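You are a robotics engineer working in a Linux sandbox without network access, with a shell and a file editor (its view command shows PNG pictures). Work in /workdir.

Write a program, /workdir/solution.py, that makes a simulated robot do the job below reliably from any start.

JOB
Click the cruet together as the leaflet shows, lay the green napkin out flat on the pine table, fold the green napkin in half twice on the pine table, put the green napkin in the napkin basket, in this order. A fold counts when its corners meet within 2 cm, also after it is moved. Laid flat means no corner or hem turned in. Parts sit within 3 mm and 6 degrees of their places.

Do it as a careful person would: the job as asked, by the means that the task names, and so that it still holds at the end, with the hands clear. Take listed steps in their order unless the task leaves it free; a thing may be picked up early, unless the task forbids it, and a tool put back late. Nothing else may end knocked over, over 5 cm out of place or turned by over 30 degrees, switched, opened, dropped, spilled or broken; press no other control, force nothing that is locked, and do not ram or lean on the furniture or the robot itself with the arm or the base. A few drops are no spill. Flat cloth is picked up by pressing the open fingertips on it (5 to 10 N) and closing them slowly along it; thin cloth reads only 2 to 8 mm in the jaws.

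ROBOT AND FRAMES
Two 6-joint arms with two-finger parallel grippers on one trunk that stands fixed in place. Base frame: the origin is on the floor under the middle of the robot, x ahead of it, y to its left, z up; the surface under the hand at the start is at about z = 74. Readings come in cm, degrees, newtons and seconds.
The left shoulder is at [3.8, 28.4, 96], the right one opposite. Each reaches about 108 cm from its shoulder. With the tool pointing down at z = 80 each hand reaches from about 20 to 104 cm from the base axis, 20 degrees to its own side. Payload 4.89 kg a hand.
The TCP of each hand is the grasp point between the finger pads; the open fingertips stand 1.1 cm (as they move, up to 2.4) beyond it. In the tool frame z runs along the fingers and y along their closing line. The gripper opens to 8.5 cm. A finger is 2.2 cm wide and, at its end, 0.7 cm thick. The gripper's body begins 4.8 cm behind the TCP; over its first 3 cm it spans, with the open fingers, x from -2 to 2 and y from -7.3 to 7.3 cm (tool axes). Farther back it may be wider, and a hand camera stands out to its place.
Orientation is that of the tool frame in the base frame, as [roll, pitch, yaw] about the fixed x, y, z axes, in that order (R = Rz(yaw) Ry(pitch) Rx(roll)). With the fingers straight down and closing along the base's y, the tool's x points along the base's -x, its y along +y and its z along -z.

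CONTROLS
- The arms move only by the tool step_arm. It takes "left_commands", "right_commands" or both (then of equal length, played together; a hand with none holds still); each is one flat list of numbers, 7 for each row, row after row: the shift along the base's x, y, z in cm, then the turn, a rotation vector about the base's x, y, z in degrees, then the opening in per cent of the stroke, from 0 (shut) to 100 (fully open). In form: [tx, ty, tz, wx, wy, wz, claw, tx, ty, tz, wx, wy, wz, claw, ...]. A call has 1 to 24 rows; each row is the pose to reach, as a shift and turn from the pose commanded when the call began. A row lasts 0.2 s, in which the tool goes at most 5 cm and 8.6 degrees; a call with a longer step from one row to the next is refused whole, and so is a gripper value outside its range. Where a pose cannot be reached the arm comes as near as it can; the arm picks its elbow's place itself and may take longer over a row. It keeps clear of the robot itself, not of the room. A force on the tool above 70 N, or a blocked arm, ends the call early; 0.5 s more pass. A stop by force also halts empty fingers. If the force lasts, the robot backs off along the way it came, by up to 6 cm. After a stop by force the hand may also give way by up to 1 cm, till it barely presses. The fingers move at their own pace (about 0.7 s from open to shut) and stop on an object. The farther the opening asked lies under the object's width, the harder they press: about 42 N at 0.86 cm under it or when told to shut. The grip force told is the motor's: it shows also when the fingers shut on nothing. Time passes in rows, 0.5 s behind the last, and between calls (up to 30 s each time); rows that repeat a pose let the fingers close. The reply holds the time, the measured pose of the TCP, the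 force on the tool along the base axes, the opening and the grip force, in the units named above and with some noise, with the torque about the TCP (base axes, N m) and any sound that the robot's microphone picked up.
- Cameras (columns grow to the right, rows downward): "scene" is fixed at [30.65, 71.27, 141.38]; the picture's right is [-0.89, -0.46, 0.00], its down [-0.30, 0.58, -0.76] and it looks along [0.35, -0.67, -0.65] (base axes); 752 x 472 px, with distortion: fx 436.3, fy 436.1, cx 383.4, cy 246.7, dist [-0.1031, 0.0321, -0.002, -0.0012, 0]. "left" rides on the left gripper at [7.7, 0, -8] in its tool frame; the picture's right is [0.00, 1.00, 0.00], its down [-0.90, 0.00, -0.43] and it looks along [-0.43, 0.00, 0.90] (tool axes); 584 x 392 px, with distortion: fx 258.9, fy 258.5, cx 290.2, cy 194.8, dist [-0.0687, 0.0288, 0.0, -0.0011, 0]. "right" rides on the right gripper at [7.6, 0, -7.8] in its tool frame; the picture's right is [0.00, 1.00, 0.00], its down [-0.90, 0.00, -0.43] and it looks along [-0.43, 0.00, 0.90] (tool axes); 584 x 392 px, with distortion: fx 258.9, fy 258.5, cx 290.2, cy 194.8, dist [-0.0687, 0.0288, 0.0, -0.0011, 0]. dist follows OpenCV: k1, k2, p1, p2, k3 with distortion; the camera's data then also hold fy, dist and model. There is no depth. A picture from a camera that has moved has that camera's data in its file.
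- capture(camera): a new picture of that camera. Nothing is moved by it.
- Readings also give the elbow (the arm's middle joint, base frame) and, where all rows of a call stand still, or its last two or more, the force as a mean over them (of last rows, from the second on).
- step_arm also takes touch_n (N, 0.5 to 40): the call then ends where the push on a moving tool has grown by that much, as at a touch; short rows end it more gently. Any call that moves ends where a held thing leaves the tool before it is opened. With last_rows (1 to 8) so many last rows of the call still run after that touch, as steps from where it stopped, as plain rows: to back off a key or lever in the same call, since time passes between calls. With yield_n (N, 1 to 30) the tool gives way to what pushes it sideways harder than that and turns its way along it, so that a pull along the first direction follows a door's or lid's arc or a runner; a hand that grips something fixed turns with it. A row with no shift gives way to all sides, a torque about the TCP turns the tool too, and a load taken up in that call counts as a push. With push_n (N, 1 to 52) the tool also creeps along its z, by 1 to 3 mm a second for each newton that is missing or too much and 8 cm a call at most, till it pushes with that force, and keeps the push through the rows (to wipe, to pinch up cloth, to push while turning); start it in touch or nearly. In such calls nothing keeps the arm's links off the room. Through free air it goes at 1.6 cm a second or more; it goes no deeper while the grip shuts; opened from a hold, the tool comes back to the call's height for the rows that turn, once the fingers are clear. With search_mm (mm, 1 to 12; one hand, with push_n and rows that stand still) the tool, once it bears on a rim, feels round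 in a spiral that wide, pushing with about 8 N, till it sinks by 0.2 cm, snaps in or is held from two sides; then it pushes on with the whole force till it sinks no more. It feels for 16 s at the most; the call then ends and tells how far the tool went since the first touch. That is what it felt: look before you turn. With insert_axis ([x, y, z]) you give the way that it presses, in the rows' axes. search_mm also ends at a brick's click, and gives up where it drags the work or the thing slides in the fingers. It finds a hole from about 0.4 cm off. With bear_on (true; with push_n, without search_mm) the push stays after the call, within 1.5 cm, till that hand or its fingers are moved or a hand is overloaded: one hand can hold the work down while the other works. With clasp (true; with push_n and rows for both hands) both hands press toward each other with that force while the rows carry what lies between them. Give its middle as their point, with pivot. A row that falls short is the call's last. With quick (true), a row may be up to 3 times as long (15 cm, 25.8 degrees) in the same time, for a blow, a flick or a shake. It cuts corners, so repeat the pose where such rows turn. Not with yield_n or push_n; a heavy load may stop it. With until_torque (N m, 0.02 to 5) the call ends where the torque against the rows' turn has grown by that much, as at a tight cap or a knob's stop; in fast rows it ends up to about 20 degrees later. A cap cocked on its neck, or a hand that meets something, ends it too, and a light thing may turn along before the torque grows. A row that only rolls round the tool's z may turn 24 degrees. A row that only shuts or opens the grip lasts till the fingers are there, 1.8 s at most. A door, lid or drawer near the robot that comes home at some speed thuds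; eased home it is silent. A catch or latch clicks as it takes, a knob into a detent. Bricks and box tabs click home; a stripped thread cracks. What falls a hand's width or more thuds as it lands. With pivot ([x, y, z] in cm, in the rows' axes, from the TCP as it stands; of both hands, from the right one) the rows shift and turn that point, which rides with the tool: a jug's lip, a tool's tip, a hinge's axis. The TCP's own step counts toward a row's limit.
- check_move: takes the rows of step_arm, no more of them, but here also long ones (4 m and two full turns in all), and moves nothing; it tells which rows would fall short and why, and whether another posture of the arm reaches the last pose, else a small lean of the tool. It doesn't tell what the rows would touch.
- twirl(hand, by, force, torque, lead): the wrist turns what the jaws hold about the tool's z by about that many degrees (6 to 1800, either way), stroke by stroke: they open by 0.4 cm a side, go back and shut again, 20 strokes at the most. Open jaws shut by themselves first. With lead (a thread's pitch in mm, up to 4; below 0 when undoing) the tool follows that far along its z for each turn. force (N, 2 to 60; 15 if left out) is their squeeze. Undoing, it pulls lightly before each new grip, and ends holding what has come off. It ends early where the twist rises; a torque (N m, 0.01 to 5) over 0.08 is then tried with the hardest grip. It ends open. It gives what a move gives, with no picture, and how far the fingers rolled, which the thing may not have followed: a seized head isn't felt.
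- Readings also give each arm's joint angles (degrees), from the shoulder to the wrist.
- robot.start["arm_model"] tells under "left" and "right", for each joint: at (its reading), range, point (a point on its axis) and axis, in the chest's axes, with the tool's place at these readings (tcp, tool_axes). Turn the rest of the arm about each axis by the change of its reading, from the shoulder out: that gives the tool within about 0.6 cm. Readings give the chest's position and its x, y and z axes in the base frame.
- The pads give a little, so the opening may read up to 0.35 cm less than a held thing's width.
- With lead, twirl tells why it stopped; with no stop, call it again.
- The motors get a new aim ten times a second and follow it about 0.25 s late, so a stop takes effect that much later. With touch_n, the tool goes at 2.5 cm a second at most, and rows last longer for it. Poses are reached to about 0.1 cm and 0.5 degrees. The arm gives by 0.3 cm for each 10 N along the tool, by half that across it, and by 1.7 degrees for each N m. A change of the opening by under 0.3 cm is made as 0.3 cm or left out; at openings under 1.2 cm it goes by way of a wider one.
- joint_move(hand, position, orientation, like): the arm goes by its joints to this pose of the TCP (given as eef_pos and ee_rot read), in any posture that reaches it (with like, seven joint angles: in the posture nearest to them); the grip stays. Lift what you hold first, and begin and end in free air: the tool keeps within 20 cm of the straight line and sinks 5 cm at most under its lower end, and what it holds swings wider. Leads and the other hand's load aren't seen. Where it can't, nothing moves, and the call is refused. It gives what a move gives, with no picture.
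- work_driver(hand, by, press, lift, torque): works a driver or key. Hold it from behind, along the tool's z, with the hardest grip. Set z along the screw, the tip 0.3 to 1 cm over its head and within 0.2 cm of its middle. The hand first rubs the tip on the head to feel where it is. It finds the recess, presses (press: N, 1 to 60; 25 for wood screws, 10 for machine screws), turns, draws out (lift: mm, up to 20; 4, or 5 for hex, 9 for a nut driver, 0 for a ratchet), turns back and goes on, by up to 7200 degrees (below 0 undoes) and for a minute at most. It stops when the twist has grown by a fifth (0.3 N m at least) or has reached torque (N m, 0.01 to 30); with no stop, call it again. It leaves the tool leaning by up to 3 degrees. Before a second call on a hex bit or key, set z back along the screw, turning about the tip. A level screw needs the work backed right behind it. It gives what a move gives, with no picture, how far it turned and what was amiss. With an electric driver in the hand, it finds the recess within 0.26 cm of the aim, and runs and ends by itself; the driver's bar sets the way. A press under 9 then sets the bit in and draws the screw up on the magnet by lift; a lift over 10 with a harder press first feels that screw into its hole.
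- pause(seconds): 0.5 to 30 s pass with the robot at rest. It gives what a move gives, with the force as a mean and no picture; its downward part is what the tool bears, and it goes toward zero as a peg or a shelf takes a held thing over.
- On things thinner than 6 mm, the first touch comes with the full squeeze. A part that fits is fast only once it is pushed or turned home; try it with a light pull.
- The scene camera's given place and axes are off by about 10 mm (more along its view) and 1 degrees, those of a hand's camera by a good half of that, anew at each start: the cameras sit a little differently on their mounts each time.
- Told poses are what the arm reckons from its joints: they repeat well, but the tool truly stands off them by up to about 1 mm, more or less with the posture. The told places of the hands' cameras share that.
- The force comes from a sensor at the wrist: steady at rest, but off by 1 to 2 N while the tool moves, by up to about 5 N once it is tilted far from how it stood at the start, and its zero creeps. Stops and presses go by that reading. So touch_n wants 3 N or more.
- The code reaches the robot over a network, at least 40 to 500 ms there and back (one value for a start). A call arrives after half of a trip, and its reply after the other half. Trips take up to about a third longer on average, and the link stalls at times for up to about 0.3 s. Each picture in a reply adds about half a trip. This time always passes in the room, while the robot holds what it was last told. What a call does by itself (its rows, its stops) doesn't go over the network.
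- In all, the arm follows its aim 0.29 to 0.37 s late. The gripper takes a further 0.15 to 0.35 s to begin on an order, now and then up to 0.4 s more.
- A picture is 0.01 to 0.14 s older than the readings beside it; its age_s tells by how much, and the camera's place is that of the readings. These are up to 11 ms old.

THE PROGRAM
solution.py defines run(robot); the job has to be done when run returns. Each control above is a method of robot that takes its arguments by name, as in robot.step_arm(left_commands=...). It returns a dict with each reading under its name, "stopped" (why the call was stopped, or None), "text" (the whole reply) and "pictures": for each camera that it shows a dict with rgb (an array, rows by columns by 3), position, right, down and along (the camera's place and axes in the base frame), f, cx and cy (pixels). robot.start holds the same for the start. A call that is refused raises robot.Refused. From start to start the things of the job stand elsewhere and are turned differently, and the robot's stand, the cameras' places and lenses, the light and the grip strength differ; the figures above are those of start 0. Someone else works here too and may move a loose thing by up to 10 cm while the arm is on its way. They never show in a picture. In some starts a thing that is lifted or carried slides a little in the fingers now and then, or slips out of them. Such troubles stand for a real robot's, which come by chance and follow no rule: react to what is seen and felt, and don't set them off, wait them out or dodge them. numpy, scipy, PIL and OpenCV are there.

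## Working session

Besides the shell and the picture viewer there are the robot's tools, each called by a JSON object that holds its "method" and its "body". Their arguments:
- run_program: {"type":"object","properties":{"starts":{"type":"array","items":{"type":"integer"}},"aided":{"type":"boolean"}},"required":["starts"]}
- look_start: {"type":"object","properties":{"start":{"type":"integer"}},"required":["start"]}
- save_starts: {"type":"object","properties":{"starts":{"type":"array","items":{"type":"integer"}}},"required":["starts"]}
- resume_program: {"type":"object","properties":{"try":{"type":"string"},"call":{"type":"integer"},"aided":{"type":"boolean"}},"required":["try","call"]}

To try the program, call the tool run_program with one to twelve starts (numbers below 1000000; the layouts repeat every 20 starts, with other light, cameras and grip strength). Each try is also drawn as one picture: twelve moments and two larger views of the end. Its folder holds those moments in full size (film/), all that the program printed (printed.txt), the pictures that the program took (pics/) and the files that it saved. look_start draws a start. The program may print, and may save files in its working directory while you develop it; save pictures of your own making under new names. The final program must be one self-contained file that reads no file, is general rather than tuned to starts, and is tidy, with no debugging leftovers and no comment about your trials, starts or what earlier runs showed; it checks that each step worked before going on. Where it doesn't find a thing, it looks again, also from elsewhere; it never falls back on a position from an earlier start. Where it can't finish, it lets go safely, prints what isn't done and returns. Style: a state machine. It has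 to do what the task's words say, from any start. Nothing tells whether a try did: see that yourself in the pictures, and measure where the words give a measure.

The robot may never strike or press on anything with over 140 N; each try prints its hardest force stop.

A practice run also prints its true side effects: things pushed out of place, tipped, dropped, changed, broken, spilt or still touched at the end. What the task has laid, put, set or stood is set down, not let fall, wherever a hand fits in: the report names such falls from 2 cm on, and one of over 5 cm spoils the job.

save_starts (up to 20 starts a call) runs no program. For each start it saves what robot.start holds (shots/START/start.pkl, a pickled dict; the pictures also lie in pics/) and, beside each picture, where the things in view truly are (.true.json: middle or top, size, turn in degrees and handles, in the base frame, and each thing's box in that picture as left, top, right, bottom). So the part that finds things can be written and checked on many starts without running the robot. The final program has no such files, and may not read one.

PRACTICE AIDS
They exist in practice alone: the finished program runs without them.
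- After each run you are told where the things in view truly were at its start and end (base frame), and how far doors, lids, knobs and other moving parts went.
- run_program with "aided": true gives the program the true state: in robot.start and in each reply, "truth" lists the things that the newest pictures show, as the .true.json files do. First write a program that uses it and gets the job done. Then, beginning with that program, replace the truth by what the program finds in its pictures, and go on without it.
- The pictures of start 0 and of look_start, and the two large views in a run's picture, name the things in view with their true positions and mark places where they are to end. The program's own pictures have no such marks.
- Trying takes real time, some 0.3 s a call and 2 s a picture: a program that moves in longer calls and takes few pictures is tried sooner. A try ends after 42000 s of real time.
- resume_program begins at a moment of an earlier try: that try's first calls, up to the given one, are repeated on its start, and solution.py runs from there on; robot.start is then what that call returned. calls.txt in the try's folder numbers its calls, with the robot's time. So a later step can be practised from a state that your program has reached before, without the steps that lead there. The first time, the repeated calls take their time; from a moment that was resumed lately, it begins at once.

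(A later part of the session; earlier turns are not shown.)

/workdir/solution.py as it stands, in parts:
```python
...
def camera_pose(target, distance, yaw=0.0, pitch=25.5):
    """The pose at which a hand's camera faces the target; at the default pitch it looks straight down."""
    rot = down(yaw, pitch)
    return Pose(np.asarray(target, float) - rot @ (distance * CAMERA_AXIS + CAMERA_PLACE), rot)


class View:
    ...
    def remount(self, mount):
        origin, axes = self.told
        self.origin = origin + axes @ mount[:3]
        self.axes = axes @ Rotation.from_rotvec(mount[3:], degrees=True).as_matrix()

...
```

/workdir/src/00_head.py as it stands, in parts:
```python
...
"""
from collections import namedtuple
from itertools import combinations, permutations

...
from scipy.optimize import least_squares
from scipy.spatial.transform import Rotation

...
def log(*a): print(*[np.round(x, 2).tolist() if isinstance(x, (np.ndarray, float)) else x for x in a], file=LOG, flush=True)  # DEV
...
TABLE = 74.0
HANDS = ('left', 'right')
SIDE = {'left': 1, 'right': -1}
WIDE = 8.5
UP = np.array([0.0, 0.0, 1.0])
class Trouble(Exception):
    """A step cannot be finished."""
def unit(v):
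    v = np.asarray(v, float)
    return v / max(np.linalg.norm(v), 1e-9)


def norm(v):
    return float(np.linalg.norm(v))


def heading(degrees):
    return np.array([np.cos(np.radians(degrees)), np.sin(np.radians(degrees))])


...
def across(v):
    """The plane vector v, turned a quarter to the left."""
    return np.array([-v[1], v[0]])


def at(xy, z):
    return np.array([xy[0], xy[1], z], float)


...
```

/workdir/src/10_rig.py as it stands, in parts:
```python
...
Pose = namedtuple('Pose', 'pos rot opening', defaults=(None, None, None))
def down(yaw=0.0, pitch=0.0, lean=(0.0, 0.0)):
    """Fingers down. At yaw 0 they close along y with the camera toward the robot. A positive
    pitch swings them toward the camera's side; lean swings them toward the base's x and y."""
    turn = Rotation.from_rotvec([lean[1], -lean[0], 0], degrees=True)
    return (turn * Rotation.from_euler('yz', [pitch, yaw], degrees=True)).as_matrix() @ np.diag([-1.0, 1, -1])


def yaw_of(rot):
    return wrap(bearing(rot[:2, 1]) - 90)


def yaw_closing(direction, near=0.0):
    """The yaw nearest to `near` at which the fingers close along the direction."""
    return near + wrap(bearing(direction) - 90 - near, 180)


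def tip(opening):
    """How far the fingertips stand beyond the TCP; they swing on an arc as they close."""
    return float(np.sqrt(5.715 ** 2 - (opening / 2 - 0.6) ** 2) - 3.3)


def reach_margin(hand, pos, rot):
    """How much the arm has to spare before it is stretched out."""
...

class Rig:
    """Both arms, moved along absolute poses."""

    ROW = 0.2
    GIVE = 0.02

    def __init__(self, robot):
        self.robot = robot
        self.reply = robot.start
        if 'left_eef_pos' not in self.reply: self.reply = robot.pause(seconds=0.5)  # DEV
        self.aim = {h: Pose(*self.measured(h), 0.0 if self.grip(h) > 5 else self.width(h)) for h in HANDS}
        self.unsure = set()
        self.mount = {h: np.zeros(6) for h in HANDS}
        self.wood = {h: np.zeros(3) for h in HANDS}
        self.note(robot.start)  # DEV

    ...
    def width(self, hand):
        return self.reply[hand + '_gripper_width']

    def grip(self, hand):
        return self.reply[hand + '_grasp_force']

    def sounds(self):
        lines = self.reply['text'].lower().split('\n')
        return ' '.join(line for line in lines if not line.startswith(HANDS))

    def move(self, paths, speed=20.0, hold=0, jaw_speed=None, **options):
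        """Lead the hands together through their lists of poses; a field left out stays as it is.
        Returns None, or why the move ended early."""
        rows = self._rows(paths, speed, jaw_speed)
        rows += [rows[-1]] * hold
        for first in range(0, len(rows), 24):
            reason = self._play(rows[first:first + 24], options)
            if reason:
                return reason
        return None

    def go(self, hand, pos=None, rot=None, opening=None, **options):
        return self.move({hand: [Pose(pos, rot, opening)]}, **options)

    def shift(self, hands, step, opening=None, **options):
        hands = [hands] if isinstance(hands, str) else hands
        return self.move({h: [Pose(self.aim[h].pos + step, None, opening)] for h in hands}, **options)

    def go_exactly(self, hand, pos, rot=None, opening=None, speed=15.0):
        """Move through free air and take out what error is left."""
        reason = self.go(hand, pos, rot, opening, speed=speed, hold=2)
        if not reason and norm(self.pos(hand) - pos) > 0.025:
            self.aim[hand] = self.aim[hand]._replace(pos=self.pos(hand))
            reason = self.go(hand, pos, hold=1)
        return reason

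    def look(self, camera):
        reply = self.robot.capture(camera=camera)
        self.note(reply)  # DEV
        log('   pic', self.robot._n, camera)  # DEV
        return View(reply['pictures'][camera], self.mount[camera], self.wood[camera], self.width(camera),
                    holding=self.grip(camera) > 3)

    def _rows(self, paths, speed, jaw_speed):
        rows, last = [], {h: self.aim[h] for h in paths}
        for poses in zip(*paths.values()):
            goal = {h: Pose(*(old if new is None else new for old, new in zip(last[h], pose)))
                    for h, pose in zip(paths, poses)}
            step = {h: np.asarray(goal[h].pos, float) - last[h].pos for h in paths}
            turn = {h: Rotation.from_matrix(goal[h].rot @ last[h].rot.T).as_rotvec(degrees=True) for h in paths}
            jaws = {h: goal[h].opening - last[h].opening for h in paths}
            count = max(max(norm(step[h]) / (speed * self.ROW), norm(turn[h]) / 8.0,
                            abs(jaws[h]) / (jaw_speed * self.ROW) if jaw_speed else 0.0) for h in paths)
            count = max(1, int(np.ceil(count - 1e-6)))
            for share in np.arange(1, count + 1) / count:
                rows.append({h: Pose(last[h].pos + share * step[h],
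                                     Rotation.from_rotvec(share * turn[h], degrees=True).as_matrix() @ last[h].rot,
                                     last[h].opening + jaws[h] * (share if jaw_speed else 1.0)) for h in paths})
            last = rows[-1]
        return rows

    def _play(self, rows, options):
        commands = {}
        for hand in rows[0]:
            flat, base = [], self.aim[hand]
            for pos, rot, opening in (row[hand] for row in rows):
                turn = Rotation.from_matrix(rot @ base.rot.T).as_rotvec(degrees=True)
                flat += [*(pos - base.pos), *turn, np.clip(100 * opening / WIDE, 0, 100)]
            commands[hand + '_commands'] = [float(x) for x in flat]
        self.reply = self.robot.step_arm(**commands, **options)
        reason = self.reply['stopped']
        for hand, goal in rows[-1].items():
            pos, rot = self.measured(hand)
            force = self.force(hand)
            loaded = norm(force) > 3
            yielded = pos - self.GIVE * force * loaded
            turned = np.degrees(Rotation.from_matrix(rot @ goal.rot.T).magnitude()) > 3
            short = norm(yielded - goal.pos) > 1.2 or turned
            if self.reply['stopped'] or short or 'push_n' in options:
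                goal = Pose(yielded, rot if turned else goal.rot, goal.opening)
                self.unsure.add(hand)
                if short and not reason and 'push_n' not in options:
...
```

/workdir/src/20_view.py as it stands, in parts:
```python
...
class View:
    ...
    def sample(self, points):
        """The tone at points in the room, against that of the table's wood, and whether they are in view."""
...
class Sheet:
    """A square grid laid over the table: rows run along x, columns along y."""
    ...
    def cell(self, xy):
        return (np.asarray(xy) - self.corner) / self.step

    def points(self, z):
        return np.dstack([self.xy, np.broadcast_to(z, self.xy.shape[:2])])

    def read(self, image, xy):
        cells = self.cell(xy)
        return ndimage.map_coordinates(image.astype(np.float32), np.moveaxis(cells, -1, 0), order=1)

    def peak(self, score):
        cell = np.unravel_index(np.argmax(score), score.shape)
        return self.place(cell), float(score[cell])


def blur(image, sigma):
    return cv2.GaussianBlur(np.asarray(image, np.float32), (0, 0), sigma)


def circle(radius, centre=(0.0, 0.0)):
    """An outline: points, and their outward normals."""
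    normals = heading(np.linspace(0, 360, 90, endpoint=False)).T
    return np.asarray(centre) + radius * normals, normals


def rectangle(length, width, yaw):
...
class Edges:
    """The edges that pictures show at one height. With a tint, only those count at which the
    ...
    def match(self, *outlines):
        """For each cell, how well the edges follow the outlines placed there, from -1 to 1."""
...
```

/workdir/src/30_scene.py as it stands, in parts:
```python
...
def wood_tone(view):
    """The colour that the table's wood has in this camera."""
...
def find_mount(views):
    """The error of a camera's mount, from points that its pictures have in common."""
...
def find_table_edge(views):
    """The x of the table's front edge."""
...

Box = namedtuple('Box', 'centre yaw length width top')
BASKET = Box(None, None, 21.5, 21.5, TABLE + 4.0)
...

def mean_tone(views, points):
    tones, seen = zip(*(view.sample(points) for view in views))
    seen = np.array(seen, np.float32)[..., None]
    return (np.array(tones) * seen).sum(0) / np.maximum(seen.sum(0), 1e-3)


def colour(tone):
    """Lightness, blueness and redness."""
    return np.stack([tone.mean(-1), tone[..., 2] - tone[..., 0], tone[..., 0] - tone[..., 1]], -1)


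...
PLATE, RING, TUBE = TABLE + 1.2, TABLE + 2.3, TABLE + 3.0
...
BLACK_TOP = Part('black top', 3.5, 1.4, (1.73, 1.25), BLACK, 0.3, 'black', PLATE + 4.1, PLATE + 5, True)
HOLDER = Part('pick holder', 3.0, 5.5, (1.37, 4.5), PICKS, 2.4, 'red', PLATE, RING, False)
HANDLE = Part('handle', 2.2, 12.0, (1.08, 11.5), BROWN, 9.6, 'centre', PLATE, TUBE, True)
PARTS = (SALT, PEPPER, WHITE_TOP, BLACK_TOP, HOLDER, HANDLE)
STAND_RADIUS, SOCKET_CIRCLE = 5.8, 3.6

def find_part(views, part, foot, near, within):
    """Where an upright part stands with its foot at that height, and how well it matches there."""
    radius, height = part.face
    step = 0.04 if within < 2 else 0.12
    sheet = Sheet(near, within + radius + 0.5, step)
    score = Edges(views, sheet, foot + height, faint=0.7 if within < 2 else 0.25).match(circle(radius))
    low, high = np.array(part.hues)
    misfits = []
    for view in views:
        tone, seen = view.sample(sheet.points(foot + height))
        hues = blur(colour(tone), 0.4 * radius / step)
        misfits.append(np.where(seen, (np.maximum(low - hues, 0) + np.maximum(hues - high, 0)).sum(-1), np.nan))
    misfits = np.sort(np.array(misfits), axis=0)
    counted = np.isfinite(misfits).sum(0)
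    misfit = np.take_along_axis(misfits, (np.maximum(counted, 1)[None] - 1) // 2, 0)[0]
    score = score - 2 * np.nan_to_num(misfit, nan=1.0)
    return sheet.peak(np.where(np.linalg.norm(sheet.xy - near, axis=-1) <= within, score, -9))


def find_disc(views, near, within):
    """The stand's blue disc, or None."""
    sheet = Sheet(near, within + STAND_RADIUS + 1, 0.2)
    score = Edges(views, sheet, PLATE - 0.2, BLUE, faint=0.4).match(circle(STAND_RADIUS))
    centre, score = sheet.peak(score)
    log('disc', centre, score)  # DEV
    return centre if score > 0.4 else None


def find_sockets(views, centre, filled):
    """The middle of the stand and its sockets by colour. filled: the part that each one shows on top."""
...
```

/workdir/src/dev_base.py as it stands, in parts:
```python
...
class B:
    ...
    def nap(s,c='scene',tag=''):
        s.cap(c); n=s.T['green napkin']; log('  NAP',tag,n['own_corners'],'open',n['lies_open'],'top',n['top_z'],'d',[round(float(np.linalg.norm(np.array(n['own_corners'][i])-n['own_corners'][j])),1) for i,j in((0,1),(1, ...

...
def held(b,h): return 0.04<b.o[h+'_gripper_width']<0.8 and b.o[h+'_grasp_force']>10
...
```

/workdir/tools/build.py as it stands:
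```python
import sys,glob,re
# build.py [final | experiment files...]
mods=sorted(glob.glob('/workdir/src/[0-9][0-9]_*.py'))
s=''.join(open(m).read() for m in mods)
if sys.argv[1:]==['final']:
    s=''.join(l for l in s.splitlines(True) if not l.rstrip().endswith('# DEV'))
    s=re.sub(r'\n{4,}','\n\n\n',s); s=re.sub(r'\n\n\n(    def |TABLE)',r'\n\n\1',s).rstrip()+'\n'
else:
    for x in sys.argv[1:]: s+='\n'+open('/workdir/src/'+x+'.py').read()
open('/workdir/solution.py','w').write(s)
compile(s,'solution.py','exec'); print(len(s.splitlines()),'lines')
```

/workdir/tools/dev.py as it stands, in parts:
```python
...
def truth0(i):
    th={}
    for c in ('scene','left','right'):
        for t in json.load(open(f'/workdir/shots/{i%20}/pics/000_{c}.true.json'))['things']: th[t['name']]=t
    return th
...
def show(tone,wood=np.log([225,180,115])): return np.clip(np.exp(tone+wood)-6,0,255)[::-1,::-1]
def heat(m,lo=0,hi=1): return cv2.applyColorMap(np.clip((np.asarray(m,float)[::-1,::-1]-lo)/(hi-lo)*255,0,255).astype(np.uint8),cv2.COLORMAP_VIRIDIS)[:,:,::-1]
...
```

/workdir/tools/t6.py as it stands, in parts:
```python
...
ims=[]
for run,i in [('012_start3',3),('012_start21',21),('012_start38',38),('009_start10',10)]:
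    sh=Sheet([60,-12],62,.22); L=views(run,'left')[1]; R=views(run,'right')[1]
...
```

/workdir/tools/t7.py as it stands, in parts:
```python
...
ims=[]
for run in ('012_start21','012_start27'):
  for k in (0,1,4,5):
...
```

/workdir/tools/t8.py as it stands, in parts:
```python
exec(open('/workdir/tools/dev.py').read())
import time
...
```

```bash
cd /workdir && python3 - <<'EOF'
s=open('src/30_scene.py').read()
a=s.index("Box = namedtuple"); b=s.index("def mean_tone")
s=s[:a]+'''class Box(namedtuple('Box', 'length width top hue centre yaw', defaults=(None, None))):
    """A rectangular rim; hue tells whether its floor is bluer (1) or redder (-1) than the table."""

    def gap(self, xy):
        """How far points lie outside the rim; inside it, below 0."""
        axis = heading(self.yaw)
        out = np.abs((np.asarray(xy) - self.centre) @ np.array([axis, across(axis)]).T) - [self.length / 2, self.width / 2]
        return np.linalg.norm(np.maximum(out, 0), axis=-1) + np.minimum(out.max(-1), 0)

    def posts(self):
        return [(self.centre + point, 0.3, self.top) for point in rectangle(self.length, self.width, self.yaw)[0][::4]]


BASKET = Box(21.6, 21.6, TABLE + 4.0, -1)
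TRAY = Box(23.6, 13.6, TABLE + 1.2, 1)


def find_box(views, box, edge, near, within):
    """Where the box stands on the table, or None."""
    def best(centre, half, step, yaws):
        sheet = Sheet(centre, half + norm([box.length, box.width]) / 2, step)
        edges = Edges(views, sheet, box.top, faint=0.12)
        blueness = colour(mean_tone(views, sheet.points(box.top)))[..., 1]
        size = int(0.8 * box.width / step)
        floor = np.clip(cv2.blur(box.hue * np.minimum(blueness, 2 - 3 * blueness), (size, size)), -0.3, 0.15)
        allowed = (np.abs(sheet.xy - centre).max(-1) <= half) & (sheet.xy[..., 0] > edge + 5)
        floor = np.where(allowed, 1.5 * floor, -9)
        return max((sheet.peak(floor + edges.match(rectangle(box.length, box.width, yaw))) + (yaw,) for yaw in yaws),
                   key=lambda found: found[1])

    turn = 45 if box.length == box.width else 90
    centre, _, yaw = best(np.asarray(near), within, 0.5, np.arange(-turn, turn, 4))
    centre, score, yaw = best(centre, 1.0, 0.15, yaw + np.arange(-3, 3.1, 1))
    log('box', box.width, centre, yaw, score)  # DEV
    return box._replace(centre=centre, yaw=float(yaw)) if score > 0.55 else None


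'''+s[b:]
s=s.replace('''def find_part(views, part, foot, near, within):
    """Where an upright part stands with its foot at that height, and how well it matches there."""''','''def find_part(views, part, foot, near, within, allowed=None):
    """Where an upright part stands with its foot at that height, and how well it matches there."""''')
s=s.replace('''    return sheet.peak(np.where(np.linalg.norm(sheet.xy - near, axis=-1) <= within, score, -9))''','''    inside = np.linalg.norm(sheet.xy - near, axis=-1) <= within
    return sheet.peak(np.where(inside & (allowed(sheet.xy) if allowed else True), score, -9))''')
s=s.replace("(1.37, 4.5)","(1.37, 4.35)")
s=s.replace('''def find_disc(views, near, within):''','''def find_disc(views, edge, near, within):''').replace("centre, score = sheet.peak(score)\n    log('disc'","centre, score = sheet.peak(score * (sheet.xy[..., 0] > edge + 1))\n    log('disc'")
open('src/30_scene.py','w').write(s)
s=open('src/10_rig.py').read()
s=s.replace('''class Rig:''','''def within_reach(hand, pose):
    """The pose, drawn toward the shoulder as far as the arm needs."""
    pos = np.array(pose.pos, float)
    while reach_margin(hand, pos, pose.rot) < 2:
        pos += unit([6.0, 42.0 * SIDE[hand], 96.0] - pos) * [1, 1, 0]
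    return pose._replace(pos=pos)


def clearance(pos, yaw, opening, posts):
    """The least gap between a hand that points down and upright posts, given as (place, radius, top)."""
    half = opening / 2
    blocks = ((-1.1, 1.1, half + 0.8, -tip(opening)), (-1.4, 1.4, half + 2.2, 0.3),
              (-2.0, 2.0, max(half + 3.2, 6.3), 3.8), (-4.5, 4.5, 4.5, 6.5), (2.0, 10.5, 3.5, 5.0))
    if not posts:
        return np.inf
    places, radius, top = (np.array(column, float) for column in zip(*posts))
    x, y = ((places - pos[:2]) @ down(yaw)[:2, :2]).T
    return min(np.maximum(np.hypot(np.clip(x, back, front) - x, np.maximum(np.abs(y) - side, 0)) - radius,
                          pos[2] + low - top).min() for back, front, side, low in blocks)


class Rig:''')
s=s.replace('''    def look(self, camera):''','''    def travel(self, goals, above=TRAVEL, **options):
        """Bring hands to their poses by way of a safe height, turning the wrist through its middle."""
        paths = {}
        for hand, goal in goals.items():
            now = self.aim[hand]
            rot = now.rot if goal.rot is None else goal.rot
            far = norm((goal.pos - now.pos)[:2]) > 2 or Rotation.from_matrix(rot @ now.rot.T).magnitude() > 0.1
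            first, last = (at(pos, max(pos[2], above * far)) for pos in (now.pos, goal.pos))
            half = Rotation.from_matrix([now.rot, rot]).mean().as_matrix()
            if abs(yaw_of(rot) - yaw_of(now.rot)) > 150:
                half = down((yaw_of(rot) + yaw_of(now.rot)) / 2)
            paths[hand] = [Pose(first), within_reach(hand, Pose((first + last) / 2, half, goal.opening)),
                           Pose(last, rot), Pose(goal.pos)]
        return self.move(paths, speed=24.0, **{'hold': 1, **options})

    def park(self, *hands):
        self.travel({h: Pose(np.array([48.0, 52.0 * SIDE[h], 106.0]), down(), WIDE) for h in hands})

    def view(self, hand, target, distance, yaw=0.0, pitch=25.5):
        """A picture of the target with the hand open and empty."""
        pose = within_reach(hand, camera_pose(target, distance, yaw, pitch))
        self.travel({hand: pose._replace(opening=WIDE)})
        return self.look(hand)

    def look(self, camera):''')
s=s.replace('''        rows += [rows[-1]] * hold
''','''        rows = rows or [{h: self.aim[h] for h in paths}]
        rows += [rows[-1]] * hold
        self.heard = ''
''').replace("count = max(1, int(np.ceil(count - 1e-6)))","count = int(np.ceil(max(count, max(abs(change) for change in jaws.values()) > 0) - 1e-6))").replace("            last = rows[-1]\n","            last = goal\n")
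a=s.index("    def sounds(self)"); b=s.index("    def move(")
s=s[:a]+s[b:]
s=s.replace("        reason = self.reply['stopped']\n","        reason = self.reply['stopped']\n        self.heard += ' '.join(line for line in self.reply['text'].split('\\n') if line.startswith('heard'))\n")
s=s.replace("        self.unsure = set()\n","        self.unsure = set()\n        self.heard = ''\n")
s=s.replace("    ROW = 0.2\n","    ROW = 0.2\n    TRAVEL = TABLE + 18\n")
open('src/10_rig.py','w').write(s)
EOF
cat > src/40_cruet.py <<'EOF'


# ---------------------------------------------------------------- putting the cruet together

class Cruet:
    """Finds the stand and the parts and seats them with the right hand."""

    HAND = 'right'

    def __init__(self, rig, edge, tray, stand):
        self.rig, self.edge, self.tray = rig, edge, tray
        self.sockets = {'centre': stand}
        self.seated = []
        self.places = {}
        self.held = None

    def filled(self):
        return {part.socket: part for part in self.seated}

    def foot(self, place):
        return TABLE + 0.4 * bool(self.tray.gap(place) < 0)

    def posts(self, but=None):
        """All that stands in the hand's way."""
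        loose = [(place, part.width / 2, self.foot(place) + part.height)
                 for part, place in self.places.items() if part is not but]
        seated = [(self.sockets[part.socket], part.width / 2, part.rest + part.height)
                  for part in self.seated if but is None or part.socket != but.socket or self.held is None]
        return loose + seated + self.tray.posts()

    def roomy_yaw(self, pos, opening, posts):
        return max(range(-90, 91, 10), key=lambda yaw: min(clearance(pos, yaw, opening, posts), 1.5) - abs(yaw) / 250)

    def see_stand(self):
        """Measure the stand from two sides; returns the pictures."""
        for distance in (24, 24, 40, 46):
            near = self.sockets['centre']
            views = [self.rig.view(self.HAND, at(near, RING), distance + 4 * (HANDLE in self.seated), yaw, pitch)
                     for yaw, pitch in ((0, 22), (-30, -8))]
            centre = find_disc(views, self.edge, near, distance - 8)
            if centre is not None:
                self.sockets = find_sockets(views, centre, self.filled())
                if norm(centre - near) < 4 and distance < 30:
                    return views
                return self.see_stand() if distance > 30 else views
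        raise Trouble('the cruet stand is not to be found')

    def see_parts(self, wide=False):
        """Find the loose parts that stand upright on or around the tray."""
        near = self.tray.centre
        views = [self.rig.view(self.HAND, at(near, TABLE + 2), 42 if wide else 32, yaw, pitch)
                 for yaw, pitch in (((30, 25), (-30, 10), (0, -5)) if wide else ((0, 20), (45, -5), (-45, -5)))]
        self.tray = find_box(views, TRAY, self.edge, near, 14) or self.tray
        stand = find_disc(views, self.edge, self.sockets['centre'], 12)
        stand = self.sockets['centre'] if stand is None else stand

        def allowed(xy):
            return (np.linalg.norm(xy - stand, axis=-1) > STAND_RADIUS + 0.8) & (xy[..., 0] > self.edge + 0.5)

        self.places = {}
        for part in PARTS:
            if part not in self.seated:
                place, score = find_part(views, part, TABLE + 0.3, near, 32 if wide else 22, allowed)
                log('part', part.name, place, score)  # DEV
                if score > 0.5:
                    self.places[part] = place

    def stand_route(self, obstacles):
        """A way for the stand over bare table to the tray's right, where it leaves room for the napkin."""
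        start, tray = self.sockets['centre'], self.tray
        right = tray.centre[1] - np.abs(rectangle(tray.length, tray.width, tray.yaw)[0][:, 1]).max()
        routes = []
        for depth, sway, spare in product(np.arange(18, 30, 2), (0, 3, 6, -3), (10.5, 13, 16)):
            goal = np.array([max(tray.centre[0] + 2, self.edge + 14), right - spare])
            back = tray.centre[0] + depth
            route = np.array([start, (back, start[1] + sway), (back, goal[1]), goal])
            track = np.vstack([np.linspace(a, b, 14) for a, b in zip(route, route[1:])])[2:]
            gap = min(tray.gap(track).min(), cKDTree(obstacles).query(track)[0].min()) - STAND_RADIUS
            routes.append((min(gap, 3.5) - 0.05 * (depth + abs(sway) + spare), route, track))
        return max(routes, key=lambda entry: entry[0])[1:]

    def stand_is_aside(self):
        return self.sockets['centre'][1] < self.tray.centre[1] - 10

    def carry_stand(self, obstacles):
        """Take the stand by the inner walls of two sockets and carry it just over the table."""
        rig, hand, posts = self.rig, self.HAND, self.posts()
        self.see_stand()
        centre = self.sockets['centre']
        route, track = self.stand_route(np.vstack([obstacles, *self.places.values()]))
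        height = PLATE + 0.2 + tip(4.5)
        grips = []
        for a, b in combinations(('red', 'white', 'black'), 2):
            offset = (self.sockets[a] + self.sockets[b]) / 2 - centre
            yaw = yaw_closing(self.sockets[a] - self.sockets[b])
            gap = min(clearance(at(point + offset, height), yaw, 5.4, posts) for point in track[::2])
            grips.append((min(gap, 2) - abs(yaw) / 100, offset, yaw))
        _, offset, yaw = max(grips, key=lambda grip: grip[0])
        rig.travel({hand: Pose(at(centre + offset, height + 7), down(yaw), WIDE)})
        now = find_disc([rig.look(hand)], self.edge, centre, 3)
        if now is None or norm(now - centre) > 0.45:
            return
        rig.go_exactly(hand, at(centre + offset, height + 2), opening=5.4)
        if not rig.go(hand, at(centre + offset, height), touch_n=4) or rig.pos(hand)[2] < height + 0.3:
            rig.go(hand, opening=0.0, hold=2)
            if 3.3 < rig.width(hand) < 4.7:
                rig.go(hand, at(centre + offset, height + 0.6), speed=3)
                rig.move({hand: [Pose(at(point + offset, height + 0.6)) for point in route[1:]]}, speed=14)
                self.sockets['centre'] = rig.pos(hand)[:2] - offset
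                if rig.width(hand) > 3:
                    rig.go(hand, at(rig.aim[hand].pos, height - 0.1), touch_n=5)
            if rig.width(hand) > 3:
                rig.go(hand, opening=5.4, hold=1)
        rig.shift(hand, 6 * UP)
        self.see_stand()

    def pick(self, part):
        """Take the part; False if it is not where it was seen or does not stay in the fingers."""
        rig, hand = self.rig, self.HAND
        place, opening = self.places[part], part.width + 1.4
        foot, posts = self.foot(place), self.posts(part)
        height = foot + part.hold + tip(part.width)
        yaw = self.roomy_yaw(at(place, height), opening, posts)
        hover = next(z for z in np.arange(foot + part.height + 6, TABLE + 30)
                     if clearance(at(place, z), yaw, WIDE, posts) > 1)
        rig.travel({hand: Pose(at(place, hover), down(yaw), WIDE)})
        view = rig.look(hand)
        place, score = find_part([view], part, foot, find_part([view], part, foot, place, 2.0)[0], 0.5)
        log('hover', part.name, place, score)  # DEV
        if score < 0.3 or norm(place - self.places[part]) > 1.2:
            return False
        rig.go(hand, opening=opening)
        rig.go_exactly(hand, at(place, foot + part.height + 0.5 + tip(opening)))
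        if rig.go(hand, at(place, height), touch_n=4):
            rig.shift(hand, 6 * UP)
            return False
        rig.go(hand, opening=0.0, hold=2)
        self.held = part
        if not self.holds():
            self.let_go(part)
            return False
        del self.places[part]
        return True

    def holds(self):
        return abs(self.rig.width(self.HAND) - self.held.width) < 0.45

    def let_go(self, part):
        self.rig.go(self.HAND, opening=part.width + 0.9, hold=1)
        self.rig.shift(self.HAND, (part.height - part.hold + 1) * UP, speed=10)
        self.held = None

    def bring(self, part):
        """Carry the part to just over its seat, looking once more whether the stand is still there."""
        rig, hand = self.rig, self.HAND
        reach = part.hold + tip(part.width)
        for _ in range(4):
            seat, posts = self.sockets[part.socket], self.posts(part)
            yaw = self.roomy_yaw(at(seat, part.rest + reach), part.width + 0.9, posts)
            start = rig.aim[hand]
            spot = seat - 4 * down(yaw)[:2, 0]
            way = list(zip(np.linspace(start.pos[:2], spot, 12), np.linspace(yaw_of(start.rot), yaw, 12))) + [(seat, yaw)]
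            places, radius, top = (np.array(column) for column in zip(*posts))
            under = cKDTree([xy for xy, _ in way]).query(places)[0] < radius + part.width / 2 + 1.2
            low = max([*top[under], TUBE, part.rim]) + 0.9 + reach
            height = next(z for z in np.arange(max(low, start.pos[2]), TABLE + 40, 0.5)
                          if all(clearance(at(xy, z), turn, part.width, posts) > 0.9 for xy, turn in way))
            rig.go(hand, at(start.pos, height), speed=10)
            if self.holds():
                rig.go(hand, at(spot, height), down(yaw), speed=14, hold=1)
            if not self.holds():
                return False
            view = rig.look(hand)
            centre = find_disc([view], self.edge, self.sockets['centre'], 14)
            if centre is None or norm(centre - self.sockets['centre']) < 0.5:
                rig.go(hand, at(seat, height), speed=10)
                rig.go_exactly(hand, at(seat, part.rim + 0.5 + reach), speed=8)
                return self.holds()
            self.follow_stand(centre, height)
        return False

    def follow_stand(self, centre, height):
        """Measure a stand that has been moved, with the part still in the hand."""
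        rig, hand, views = self.rig, self.HAND, []
        for yaw in (30, -30):
            rig.travel({hand: Pose(at(centre - 6 * down(yaw)[:2, 0], height + 4), down(yaw))}, above=height + 8)
            views.append(rig.look(hand))
        better = find_disc(views, self.edge, centre, 3)
        self.sockets = find_sockets(views, centre if better is None else better, self.filled())

    def seat(self, part):
        """Lower the part into its seat and press it home. Returns whether it was heard to snap in."""
        rig, hand = self.rig, self.HAND
        reach = part.hold + tip(part.width)
        bottom = at(rig.aim[hand].pos, part.rest + reach - 1.0)
        rig.go(hand, bottom, speed=1.5, touch_n=5)
        heard = rig.heard
        if rig.pos(hand)[2] - reach > part.rest + 0.5:
            rig.go(hand, hold=5, push_n=14, search_mm=6)
            heard += rig.heard
        if 'snap' not in heard:
            rig.go(hand, hold=5, push_n=17 if part.snaps else 10)
            heard += rig.heard
        place = rig.pos(hand)[:2]
        rig.shift(hand, 0.25 * UP)
        self.let_go(part)
        return 'snap' in heard, place

    def press(self, part, place):
        """Press on the part with the fingertips until it snaps in."""
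        rig, hand = self.rig, self.HAND
        top = part.rest + part.height + tip(0)
        rig.travel({hand: Pose(at(place, top + 1.5), None, 0.0)}, hold=4)
        rig.go(hand, at(place, top - 0.5), speed=1.5, touch_n=5)
        snapped = 'snap' in rig.heard
        for force in (28, 40, 52):
            if not snapped and rig.pos(hand)[2] < top + 0.55:
                rig.go(hand, hold=7, push_n=force)
                snapped = 'snap' in rig.heard
        rig.shift(hand, 4 * UP, speed=10)
        return snapped

    def sits(self, part):
        """Whether the part is seen upright in its seat."""
        self.seated.append(part)
        views = self.see_stand()
        self.seated.pop()
        seat = self.sockets[part.socket]
        place, score = find_part(views, part, part.rest, seat, 0.8)
        log('sits', part.name, place - seat, score)  # DEV
        return score > 0.3 and norm(place - seat) < 0.35
EOF
cat > src/50_cloth_vision.py <<'EOF'


# ---------------------------------------------------------------- seeing the napkin

def greenness(tone):
    return tone[..., 1] - 0.15 - np.maximum(tone[..., 0], tone[..., 2] - 0.48)


def disc(radius):
    return cv2.getStructuringElement(cv2.MORPH_ELLIPSE, (2 * int(round(radius)) + 1,) * 2)


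def largest(mask):
    labels, count = ndimage.label(mask)
    return labels == 1 + np.argmax(np.bincount(labels.ravel())[1:]) if count else mask > 0


def green_patch(views, sheet):
    """The cells that the napkin roughly covers."""
    green = blur(greenness(mean_tone(views, sheet.points(TABLE + 0.5))), 0.8) > 0.08
    return largest(cv2.morphologyEx(green.astype(np.uint8), cv2.MORPH_CLOSE, disc(1.5 / sheet.step)))
EOF
cat > src/90_main.py <<'EOF'


# ---------------------------------------------------------------- the job

class Job:
    """The state machine: each state does one step, checks it and returns the next state."""

    def __init__(self, robot):
        self.rig = Rig(robot)
        self.done = []
        self.tries = Counter()

    def attempt(self, what, limit):
        self.tries[what] += 1
        if self.tries[what] > limit:
            raise Trouble(f'{what} failed {limit} times')

    def survey(self):
        self.attempt('finding the things', 4)
        rig, turn = self.rig, self.tries['finding the things'] - 1
        ahead, spread = ((60, 26), (68, 20), (54, 36), (72, 34))[turn]
        rig.travel({h: within_reach(h, camera_pose([ahead, spread * SIDE[h] - 12, TABLE], 46, 0, 25.5 - 5 * turn))
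                    ._replace(opening=WIDE) for h in HANDS})
        self.views = {}
        for hand in HANDS:
            rig.wood[hand] = np.zeros(3)
            view = rig.look(hand)
            rig.wood[hand] = wood_tone(view)
            view.tone -= np.float32(rig.wood[hand])
            self.views[hand] = [view]
        sheet = Sheet((65, -10), 60, 0.4)
        patch = sheet.xy[green_patch([views[0] for views in self.views.values()], sheet)]
        if len(patch) * sheet.step ** 2 < 40:
            return self.survey
        self.patch = patch
        return self.calibrate

    def calibrate(self):
        rig, target = self.rig, at(self.patch.mean(0), TABLE + 1)
        for hand, other in (HANDS, HANDS[::-1]):
            if rig.mount[hand].any():
                self.views[hand][0].remount(rig.mount[hand])
                continue
            rig.park(other)
            for yaw, pitch, distance, aside in ((0, 25, 30, 16), (60, 25, 28, -10), (60, -5, 28, 0),
                                                (0, 25, 28, -16), (-60, 25, 28, 10), (-60, -5, 28, 0)):
                self.views[hand].append(rig.view(hand, target + aside * down(yaw)[:, 1], distance, yaw, pitch))
            mount = find_mount(self.views[hand])
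            if mount is None:
                return self.survey
            rig.mount[hand] = mount
        return self.find_things

    def find_things(self):
        views = [views[0] for views in self.views.values()]
        self.edge = find_table_edge(views)
        if self.edge is None:
            return self.survey
        middle = (self.edge + 25, -10)
        self.basket, tray = (find_box(views, box, self.edge, middle, 55) for box in (BASKET, TRAY))
        stand = find_disc(views, self.edge, middle, 55)
        if self.basket is None or tray is None or stand is None:
            return self.survey
        self.rig.park('left')
        self.cruet = Cruet(self.rig, self.edge, tray, stand)
        self.cruet.see_parts()
        return self.make_room

    def make_room(self):
        """The stand is set up beside the tray, so that the napkin can be spread without touching it."""
        if self.cruet.stand_is_aside():
            return self.fetch_part
        self.attempt('moving the stand', 6)
        self.cruet.carry_stand(self.patch)
        return self.make_room

    def fetch_part(self):
        cruet = self.cruet
        self.part = part = PARTS[len(cruet.seated)]
        self.attempt(f'seating the {part.name}', 6)
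        if part not in cruet.places:
            cruet.see_parts(wide=self.tries[f'seating the {part.name}'] > 2)
        if part in cruet.places and cruet.pick(part):
            return self.seat_part
        cruet.places.pop(part, None)
        return self.fetch_part

    def seat_part(self):
        cruet, part = self.cruet, self.part
        if not cruet.bring(part):
            cruet.let_go(part)
            return self.fetch_part
        self.snapped, place = cruet.seat(part)
        if part.snaps and not self.snapped:
            self.snapped = cruet.press(part, place)
        return self.check_part

    def check_part(self):
        cruet, part = self.cruet, self.part
        if not cruet.sits(part):
            return self.fetch_part
        if part.snaps and not self.snapped:
            self.attempt(f'pressing the {part.name} home', 2)
            self.snapped = cruet.press(part, cruet.sockets[part.socket])
            return self.check_part
        cruet.seated.append(part)
        if len(cruet.seated) < len(PARTS):
            return self.fetch_part
        self.done.append(STEPS[0])
        return None


STEPS = ('click the cruet together', 'lay the napkin flat', 'fold it once', 'fold it again', 'put it in the basket')


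def run(robot):
    job = Job(robot)
    state = job.survey
    try:
        while state:
            log('STATE', state.__name__)  # DEV
            state = state()
    except (Trouble, robot.Refused) as trouble:
        print('Stopped:', trouble)
    job.rig.park(*HANDS)
    left = [step for step in STEPS if step not in job.done]
    print('Not done: ' + '; '.join(left) if left else 'All done.')
EOF
sed -i 's/^from collections import namedtuple/from collections import Counter, namedtuple/; s/import combinations, permutations/import combinations, permutations, product/; s/^from scipy.spatial.transform/from scipy.spatial import cKDTree\nfrom scipy.spatial.transform/' src/00_head.py; python3 tools/build.py; python3 -m pyflakes solution.py 2>&1 | head
```

```text
998 lines
python3.13: No module named pyflakes
```

{"method": "run_program", "body": {"starts": [0,23]}}

```text
start 0: the program ran to its end; ended at 341 s after 202 calls; force stops 0; side effects: none; picture: runs/013_start0/film.png
truly, at the start (base frame, cm): cruet stand middle [55.7, -12.3, 75.5], turned -4.0 degrees; cruet salt pot middle [63.7, -38.4, 76.9], turned -92.0 degrees; cruet pepper pot middle [63.9, -31.6, 76.9], turned -92.0 degrees; pick holder middle [71.2, -38.7, 77.1], turned -92.0 degrees; cruet handle middle [71.4, -31.9, 80.4], turned -92.0 degrees; white cruet top middle [56.4, -31.3, 75.1], turned -92.0 degrees; black cruet top middle [56.2, -38.1, 75.1], turned -92.0 degrees; green napkin middle [62.0, 8.2, 75.6], its own corners [[72.2, 11.2, 75.0], [68.3, 0.2, 74.1], [66.8, 0.4, 77.2], [47.0, 13.9, 74.1]], 38% lying open; pine table top [87.5, -20.5, 74.0], turned -90.0 degrees; linen basket top [59.5, 32.0, 74.5], turned -92.0 degrees; cruet tray middle [63.8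, -35.0, 75.7], turned -92.0 degrees; napkin basket middle [59.5, 32.0, 76.0], turned -92.0 degrees
truly, at the end (base frame, cm): cruet stand middle [65.2, -53.1, 75.5], turned -4.0 degrees; cruet salt pot middle [62.0, -54.6, 77.7], turned -132.0 degrees; cruet pepper pot middle [68.2, -55.2, 77.7], turned -64.0 degrees; pick holder middle [65.4, -49.5, 77.9], turned -102.0 degrees; cruet handle middle [65.2, -53.1, 81.2], turned -92.0 degrees; white cruet top middle [62.0, -54.6, 80.0], turned -2.0 degrees; black cruet top middle [68.2, -55.2, 80.0], turned -149.0 degrees; green napkin middle [62.0, 8.2, 75.6], its own corners [[72.2, 11.2, 75.0], [68.3, 0.2, 74.1], [66.8, 0.4, 77.2], [47.0, 13.9, 74.1]], 38% lying open; pine table top [87.5, -20.5, 74.0], turned -90.0 degrees; linen basket top [59.5, 32.0, 74.5], turned -92.0 degrees; napkin basket middle [59.5, 32.0, 76.0], turned -92.0 degrees; cruet tray middle [63.8, -35.0, 75.7], turned -92.0 degrees
Not done: lay the napkin flat; fold it once; fold it again; put it in the basket

start 23: the program ran to its end; ended at 319 s after 196 calls; force stops 0; side effects: none; picture: runs/013_start23/film.png
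truly, at the start (base frame, cm): cruet stand middle [53.6, -14.8, 75.5], turned 118.0 degrees; cruet salt pot middle [53.5, -38.4, 76.9], turned -83.0 degrees; cruet pepper pot middle [52.6, -31.6, 76.9], turned -83.0 degrees; pick holder middle [60.9, -37.5, 77.1], turned -83.0 degrees; cruet handle middle [60.1, -30.7, 80.4], turned -83.0 degrees; white cruet top middle [45.2, -32.5, 75.1], turned -83.0 degrees; black cruet top middle [46.0, -39.3, 75.1], turned -83.0 degrees; green napkin middle [52.0, 8.2, 75.6], its own corners [[62.2, 11.2, 75.0], [58.3, 0.2, 74.1], [56.8, 0.4, 77.2], [37.0, 13.9, 74.1]], 38% lying open; pine table top [77.5, -20.5, 74.0], turned -90.0 degrees; linen basket top [51.7, 32.5, 74.5], turned -90.0 degrees; cruet tray middle [53.1, -35.0, 75.7], turned -83.0 degrees; napkin basket middle [51.7, 32.5, 76.0], turned -90.0 degrees
truly, at the end (base frame, cm): cruet stand middle [54.5, -53.5, 75.5], turned 111.0 degrees; cruet salt pot middle [57.3, -55.8, 77.7], turned -43.0 degrees; cruet pepper pot middle [55.1, -50.0, 77.7], turned -111.0 degrees; pick holder middle [51.1, -54.9, 77.9], turned -162.0 degrees; cruet handle middle [54.5, -53.5, 81.2], turned -82.0 degrees; white cruet top middle [57.3, -55.8, 80.0], turned -3.0 degrees; black cruet top middle [55.1, -50.0, 80.0], turned -23.0 degrees; green napkin middle [52.0, 8.2, 75.6], its own corners [[62.2, 11.2, 75.0], [58.3, 0.2, 74.1], [56.8, 0.4, 77.2], [37.0, 13.9, 74.1]], 38% lying open; pine table top [77.5, -20.5, 74.0], turned -90.0 degrees; linen basket top [51.7, 32.5, 74.5], turned -90.0 degrees; cruet tray middle [53.1, -35.0, 75.7], turned -83.0 degrees; napkin basket middle [51.7, 32.5, 76.0], turned -90.0 degrees
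Not done: lay the napkin flat; fold it once; fold it again; put it in the basket
```

```bash
cd /workdir
for s in 0 23; do echo == $s; grep -E "^(hover|sits|STATE (make|survey))|snap|fell short|search|left the" runs/013_start$s/log.txt | sed -E "s/#([0-9]+) t=[0-9.]+ r \[[^,]*, [^,]*, ([^]]*)\]/#\1 z=\2/" | cut -c1-100 | tr '\n' ';' | sed 's/hover/\nhover/g'; echo; done; tail -4 runs/013_start0/calls.txt; tail -4 runs/013_start23/calls.txt; cat src/dev_base.py | sed -n '/def pinch/,/def move_stand/p' | head -60
```

```text
== 0
STATE survey;STATE make_room;STATE make_room;
hover salt pot [63.63, -38.44] 0.47;sits salt pot [-0.04, 0.0] 0.88;
hover pepper pot [63.87, -31.56] 0.78;sits pepper pot [-0.08, -0.04] 0.72;
hover white top [56.35, -31.2] 0.8;#122 z=83.03 F[-4.6, 1.4, 27.9] w0.0 g31.6 push_n  ['heard: snap'];sits white top [0.08, 0.04] 0.83;
hover black top [56.19, -38.12] 0.73;#142 z=82.04 F[2.2, 1.8, 3.4] w3.47 g42.3 push_n search_mm  ['the right tool went since the first to;#149 z=83.04 F[-3.2, 1.7, 28.8] w0.0 g32.1 push_n  ['heard: snap'];sits black top [-0.04, -0.04] 0.75;
hover pick holder [71.07, -38.52] 0.76;sits pick holder [0.24, -0.08] 0.74;
hover handle [71.31, -31.88] 0.71;#197 z=89.58 F[-5.0, 1.6, 28.5] w0.0 g32.3 push_n  ['heard: snap'];sits handle [0.0, -0.16] 0.72;
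== 23
STATE survey;STATE make_room;STATE make_room;
hover salt pot [53.46, -38.53] 0.4;#72 z=80.13 F[0.0, -4.6, 6.4] w3.0 g33.2 push_n search_mm  ['the right tool went since the first tou;sits salt pot [0.0, 0.08] 0.83;
hover pepper pot [52.66, -31.77] 0.82;sits pepper pot [0.08, -0.16] 0.72;
hover white top [45.22, -32.61] 0.8;#122 z=83.02 F[-4.0, 0.8, 27.7] w0.0 g22.7 push_n  ['heard: snap'];sits white top [0.08, -0.08] 0.75;
hover black top [46.02, -39.33] 0.78;#147 z=83.03 F[-4.1, 2.2, 26.8] w0.0 g23.5 push_n  ['heard: snap'];sits black top [0.2, -0.04] 0.78;
hover pick holder [60.82, -37.49] 0.77;sits pick holder [0.08, -0.24] 0.69;
hover handle [60.1, -30.81] 0.67;#189 z=87.22 F[-1.8, 0.8, 16.1] w2.16 g33.1 push_n  ['heard: snap'];sits handle [0.08, -0.08] 0.75;
199 336.7 s capture
200 338.9 s step_arm
201 339.1 s capture
202 341.3 s step_arm
193 315.1 s capture
194 317.3 s step_arm
195 317.4 s capture
196 319.4 s step_arm
def pinch(b,ps,w=3.0,f=7,rows=3,z=74,up=88):
    """ps: hand->(xy,R)"""
    ps={h:(p,Rdown(y) if np.isscalar(y) else y) for h,(p,y) in ps.items()}
    def at(p,R,hh):
        drop=1.1*abs(R[2,0])
        return np.array([*p,hh+drop])-tip(w)*R[:,2]
    b.path({h:[(at(p,R,up-2),R,w),(at(p,R,z+.5),None,None)] for h,(p,R) in ps.items()},v=24)
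    kw={} if all(R[2,2]<-.99 for p,R in ps.values()) else {}
    b.path({h:[(None,None,None)] for h in ps},hold=2,push_n=f,tag='push',**kw)
    b.path({h:[(None,None,0.55)] for h in ps},gv=(w-.55)/rows/.2,push_n=f,tag='gather',**kw)
    b.path({h:[(None,None,0)] for h in ps},tag='pinch')
def both(b,d,hs=('left','right'),g=None,**k): return b.path({h:[(b.cmd[h][0]+np.array(d),None,g)] for h in hs},**k)
def look(b,c,other=True,tag=''):
    tg={'left':[([c[0]+3,c[1],101],Rdown(0,15),8.5)]}
    if other: tg['right']=[([c[0],c[1]-35,101],Rdown(),8.5)]
    b.path(tg,v=24); return b.nap('left',tag)
def layout(T):
    return LAY[(T['pine table']['top'][0],T['pine table']['top'][1],round(T['cruet stand']['yaw']))]
def U(v): v=np.array(v,float); return v/np.linalg.norm(v)
LAY={(87.5, -20.5, -4): 0, (87.5, -35.5, 134): 1, (82.5, -30.5, -163): 2, (77.5, -20.5, 118): 3, (72.5, -30.5, 33): 4, (77.5, -20.5, 92): 5, (82.5, -25.5, -32): 6, (72.5, -30.5, 107): 7, (92.5, -35.5, -114): 8, (77.5, -35.5, -48): 9, (72.5, -35.5, 63): 10, (72.5, -30.5, -113): 11, (82.5, -25.5, 72): 12, (82.5, -25.5, 90): 13, (77.5, -20.5, -20): 14, (77.5, -25.5, -65): 15, (92.5, -30.5, 60): 16, (82.5, -20.5, -87): 17, (82.5, -15.5, 7): 18, (92.5, -25.5, 46): 19}
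S={'left':1,'right':-1}
def held(b,h): return 0.04<b.o[h+'_gripper_width']<0.8 and b.o[h+'_grasp_force']>10
def stage1(b,rel='un'):
    T=b.T; xe=T['pine table']['top'][0]-40; bk=np.array(T['napkin basket']['centre']); yc=bk[1]-11-20
    c=b.nap()
    todo=['left','right']
    for k in range(3):
        ps={'left':(c[3,:2]+[2.4,-2.4],0),'right':(c[2,:2]+[-1.8,1.9],0)}
        pinch(b,{h:ps[h] for h in todo},w=3.5+k*.5,rows=2)
        both(b,[0,0,1],hs=todo,tag='TRY')
        todo=[h for h in todo if not held(b,h)]
        if not todo: break
        both(b,[0,0,6],hs=todo,g=3); c=b.nap()
    else: log('FAILED stage1'); return None
    both(b,[0,0,30],v=20,tag='lift')
    if not(held(b,'left') and held(b,'right')): log('FAILED stage1'); return None
    yaw={'left':0,'right':90}
    b.path({h:[([xe+14,yc+s*11,108],Rdown(yaw[h]),None)] for h,s in S.items()})
    b.path({h:[([xe+14,yc+s*14.5,108],None,None)] for h,s in S.items()},v=2,touch_n=3,tag='stretch')
    hw=(b.cmd['left'][0][1]-b.cmd['right'][0][1])/2; log('half',hw); b.nap()
    hw-=0.3
    b.path({h:[([xe+41,yc+s*hw,107],Rt(yaw[h],25),None)] for h,s in S.items()},hold=2); b.nap()
    b.path({h:[([xe+40,yc+s*hw,102],None,None),([xe+24,yc+s*hw,84],Rt(yaw[h],0),None),([xe+16,yc+s*hw,79.5],None,None),([xe+7,yc+s*hw,78],None,None),([xe+6,yc+s*hw,76.8],None,None)] for h,s in S.items()},v=15)
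    b.nap()
    if rel=='un':
        both(b,[0,0,0],hold=1,push_n=3,tag='push')
        both(b,[0,0,0],g=4,push_n=3,tag='unpinch')
    else: both(b,[0,0,0],g=3)
    both(b,[0,0,10])
    return look(b,[xe+20,yc],tag='FLAT')[:,:2]
```

```bash
cd /workdir && cat > tools/t9.py <<'EOF'
exec(open('/workdir/tools/dev.py').read())
import time
def relief(views,sh,zs):
    cost=[]
    for z in zs:
        g=[];w=[]
        for v in views:
            t,s=v.sample(sh.points(z)); f=t[...,0]; f=blur(f,.7)-blur(f,.8/sh.step); f=f/np.sqrt(blur(f*f,.6/sh.step)+.03**2)
            g.append(f); w.append(s)
        g=np.array(g); w=np.array(w,np.float32); n=w.sum(0); m=(g*w).sum(0)/np.maximum(n,1)
        var=((g-m)**2*w).sum(0)/np.maximum(n-1,1); var[n<2]=1
        cost.append(blur(np.minimum(var,1.2),.35/sh.step))
    cost=np.array(cost); return zs[cost.argmin(0)],cost.min(0)
ims=[]
for run,i in (('012_start21',21),('012_start38',38)):
    V=views(run,'right')[2:8]; T=truth0(i)['green napkin']; sh=Sheet(np.array(T['centre'][:2])+[-1.5,-1],15.5,.07)
    t0=time.time(); s2=Sheet(np.array(T['centre'][:2])+[-1.5,-1],15.5,.14); Z,C=relief(V,s2,np.arange(74,79,.15)); print(time.time()-t0)
    Z=cv2.resize(ndimage.median_filter(Z,5).astype(np.float32),sh.xy.shape[:2]); 
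    a=show(mean_tone(V,sh.points(Z))).astype(np.uint8).copy(); b=heat(Z,74,78.5).copy(); c=show(V[2].sample(sh.points(75.5))[0]).astype(np.uint8).copy(); d=show(V[5].sample(sh.points(75.5))[0]).astype(np.uint8).copy()
    for k,p in enumerate(T['own_corners']):
        q=len(a)-1-sh.cell(p[:2])
        for im in (a,b): cv2.circle(im,(int(q[1]),int(q[0])),4,(255,0,0),1); cv2.putText(im,str(k+1),(int(q[1])+5,int(q[0])),0,.5,(255,0,0),1)
    ims+=[a,b,c,d]
sheet(ims,4)
EOF
python3 tools/t9.py
```

```text
1.5750043392181396
1.247572898864746
```

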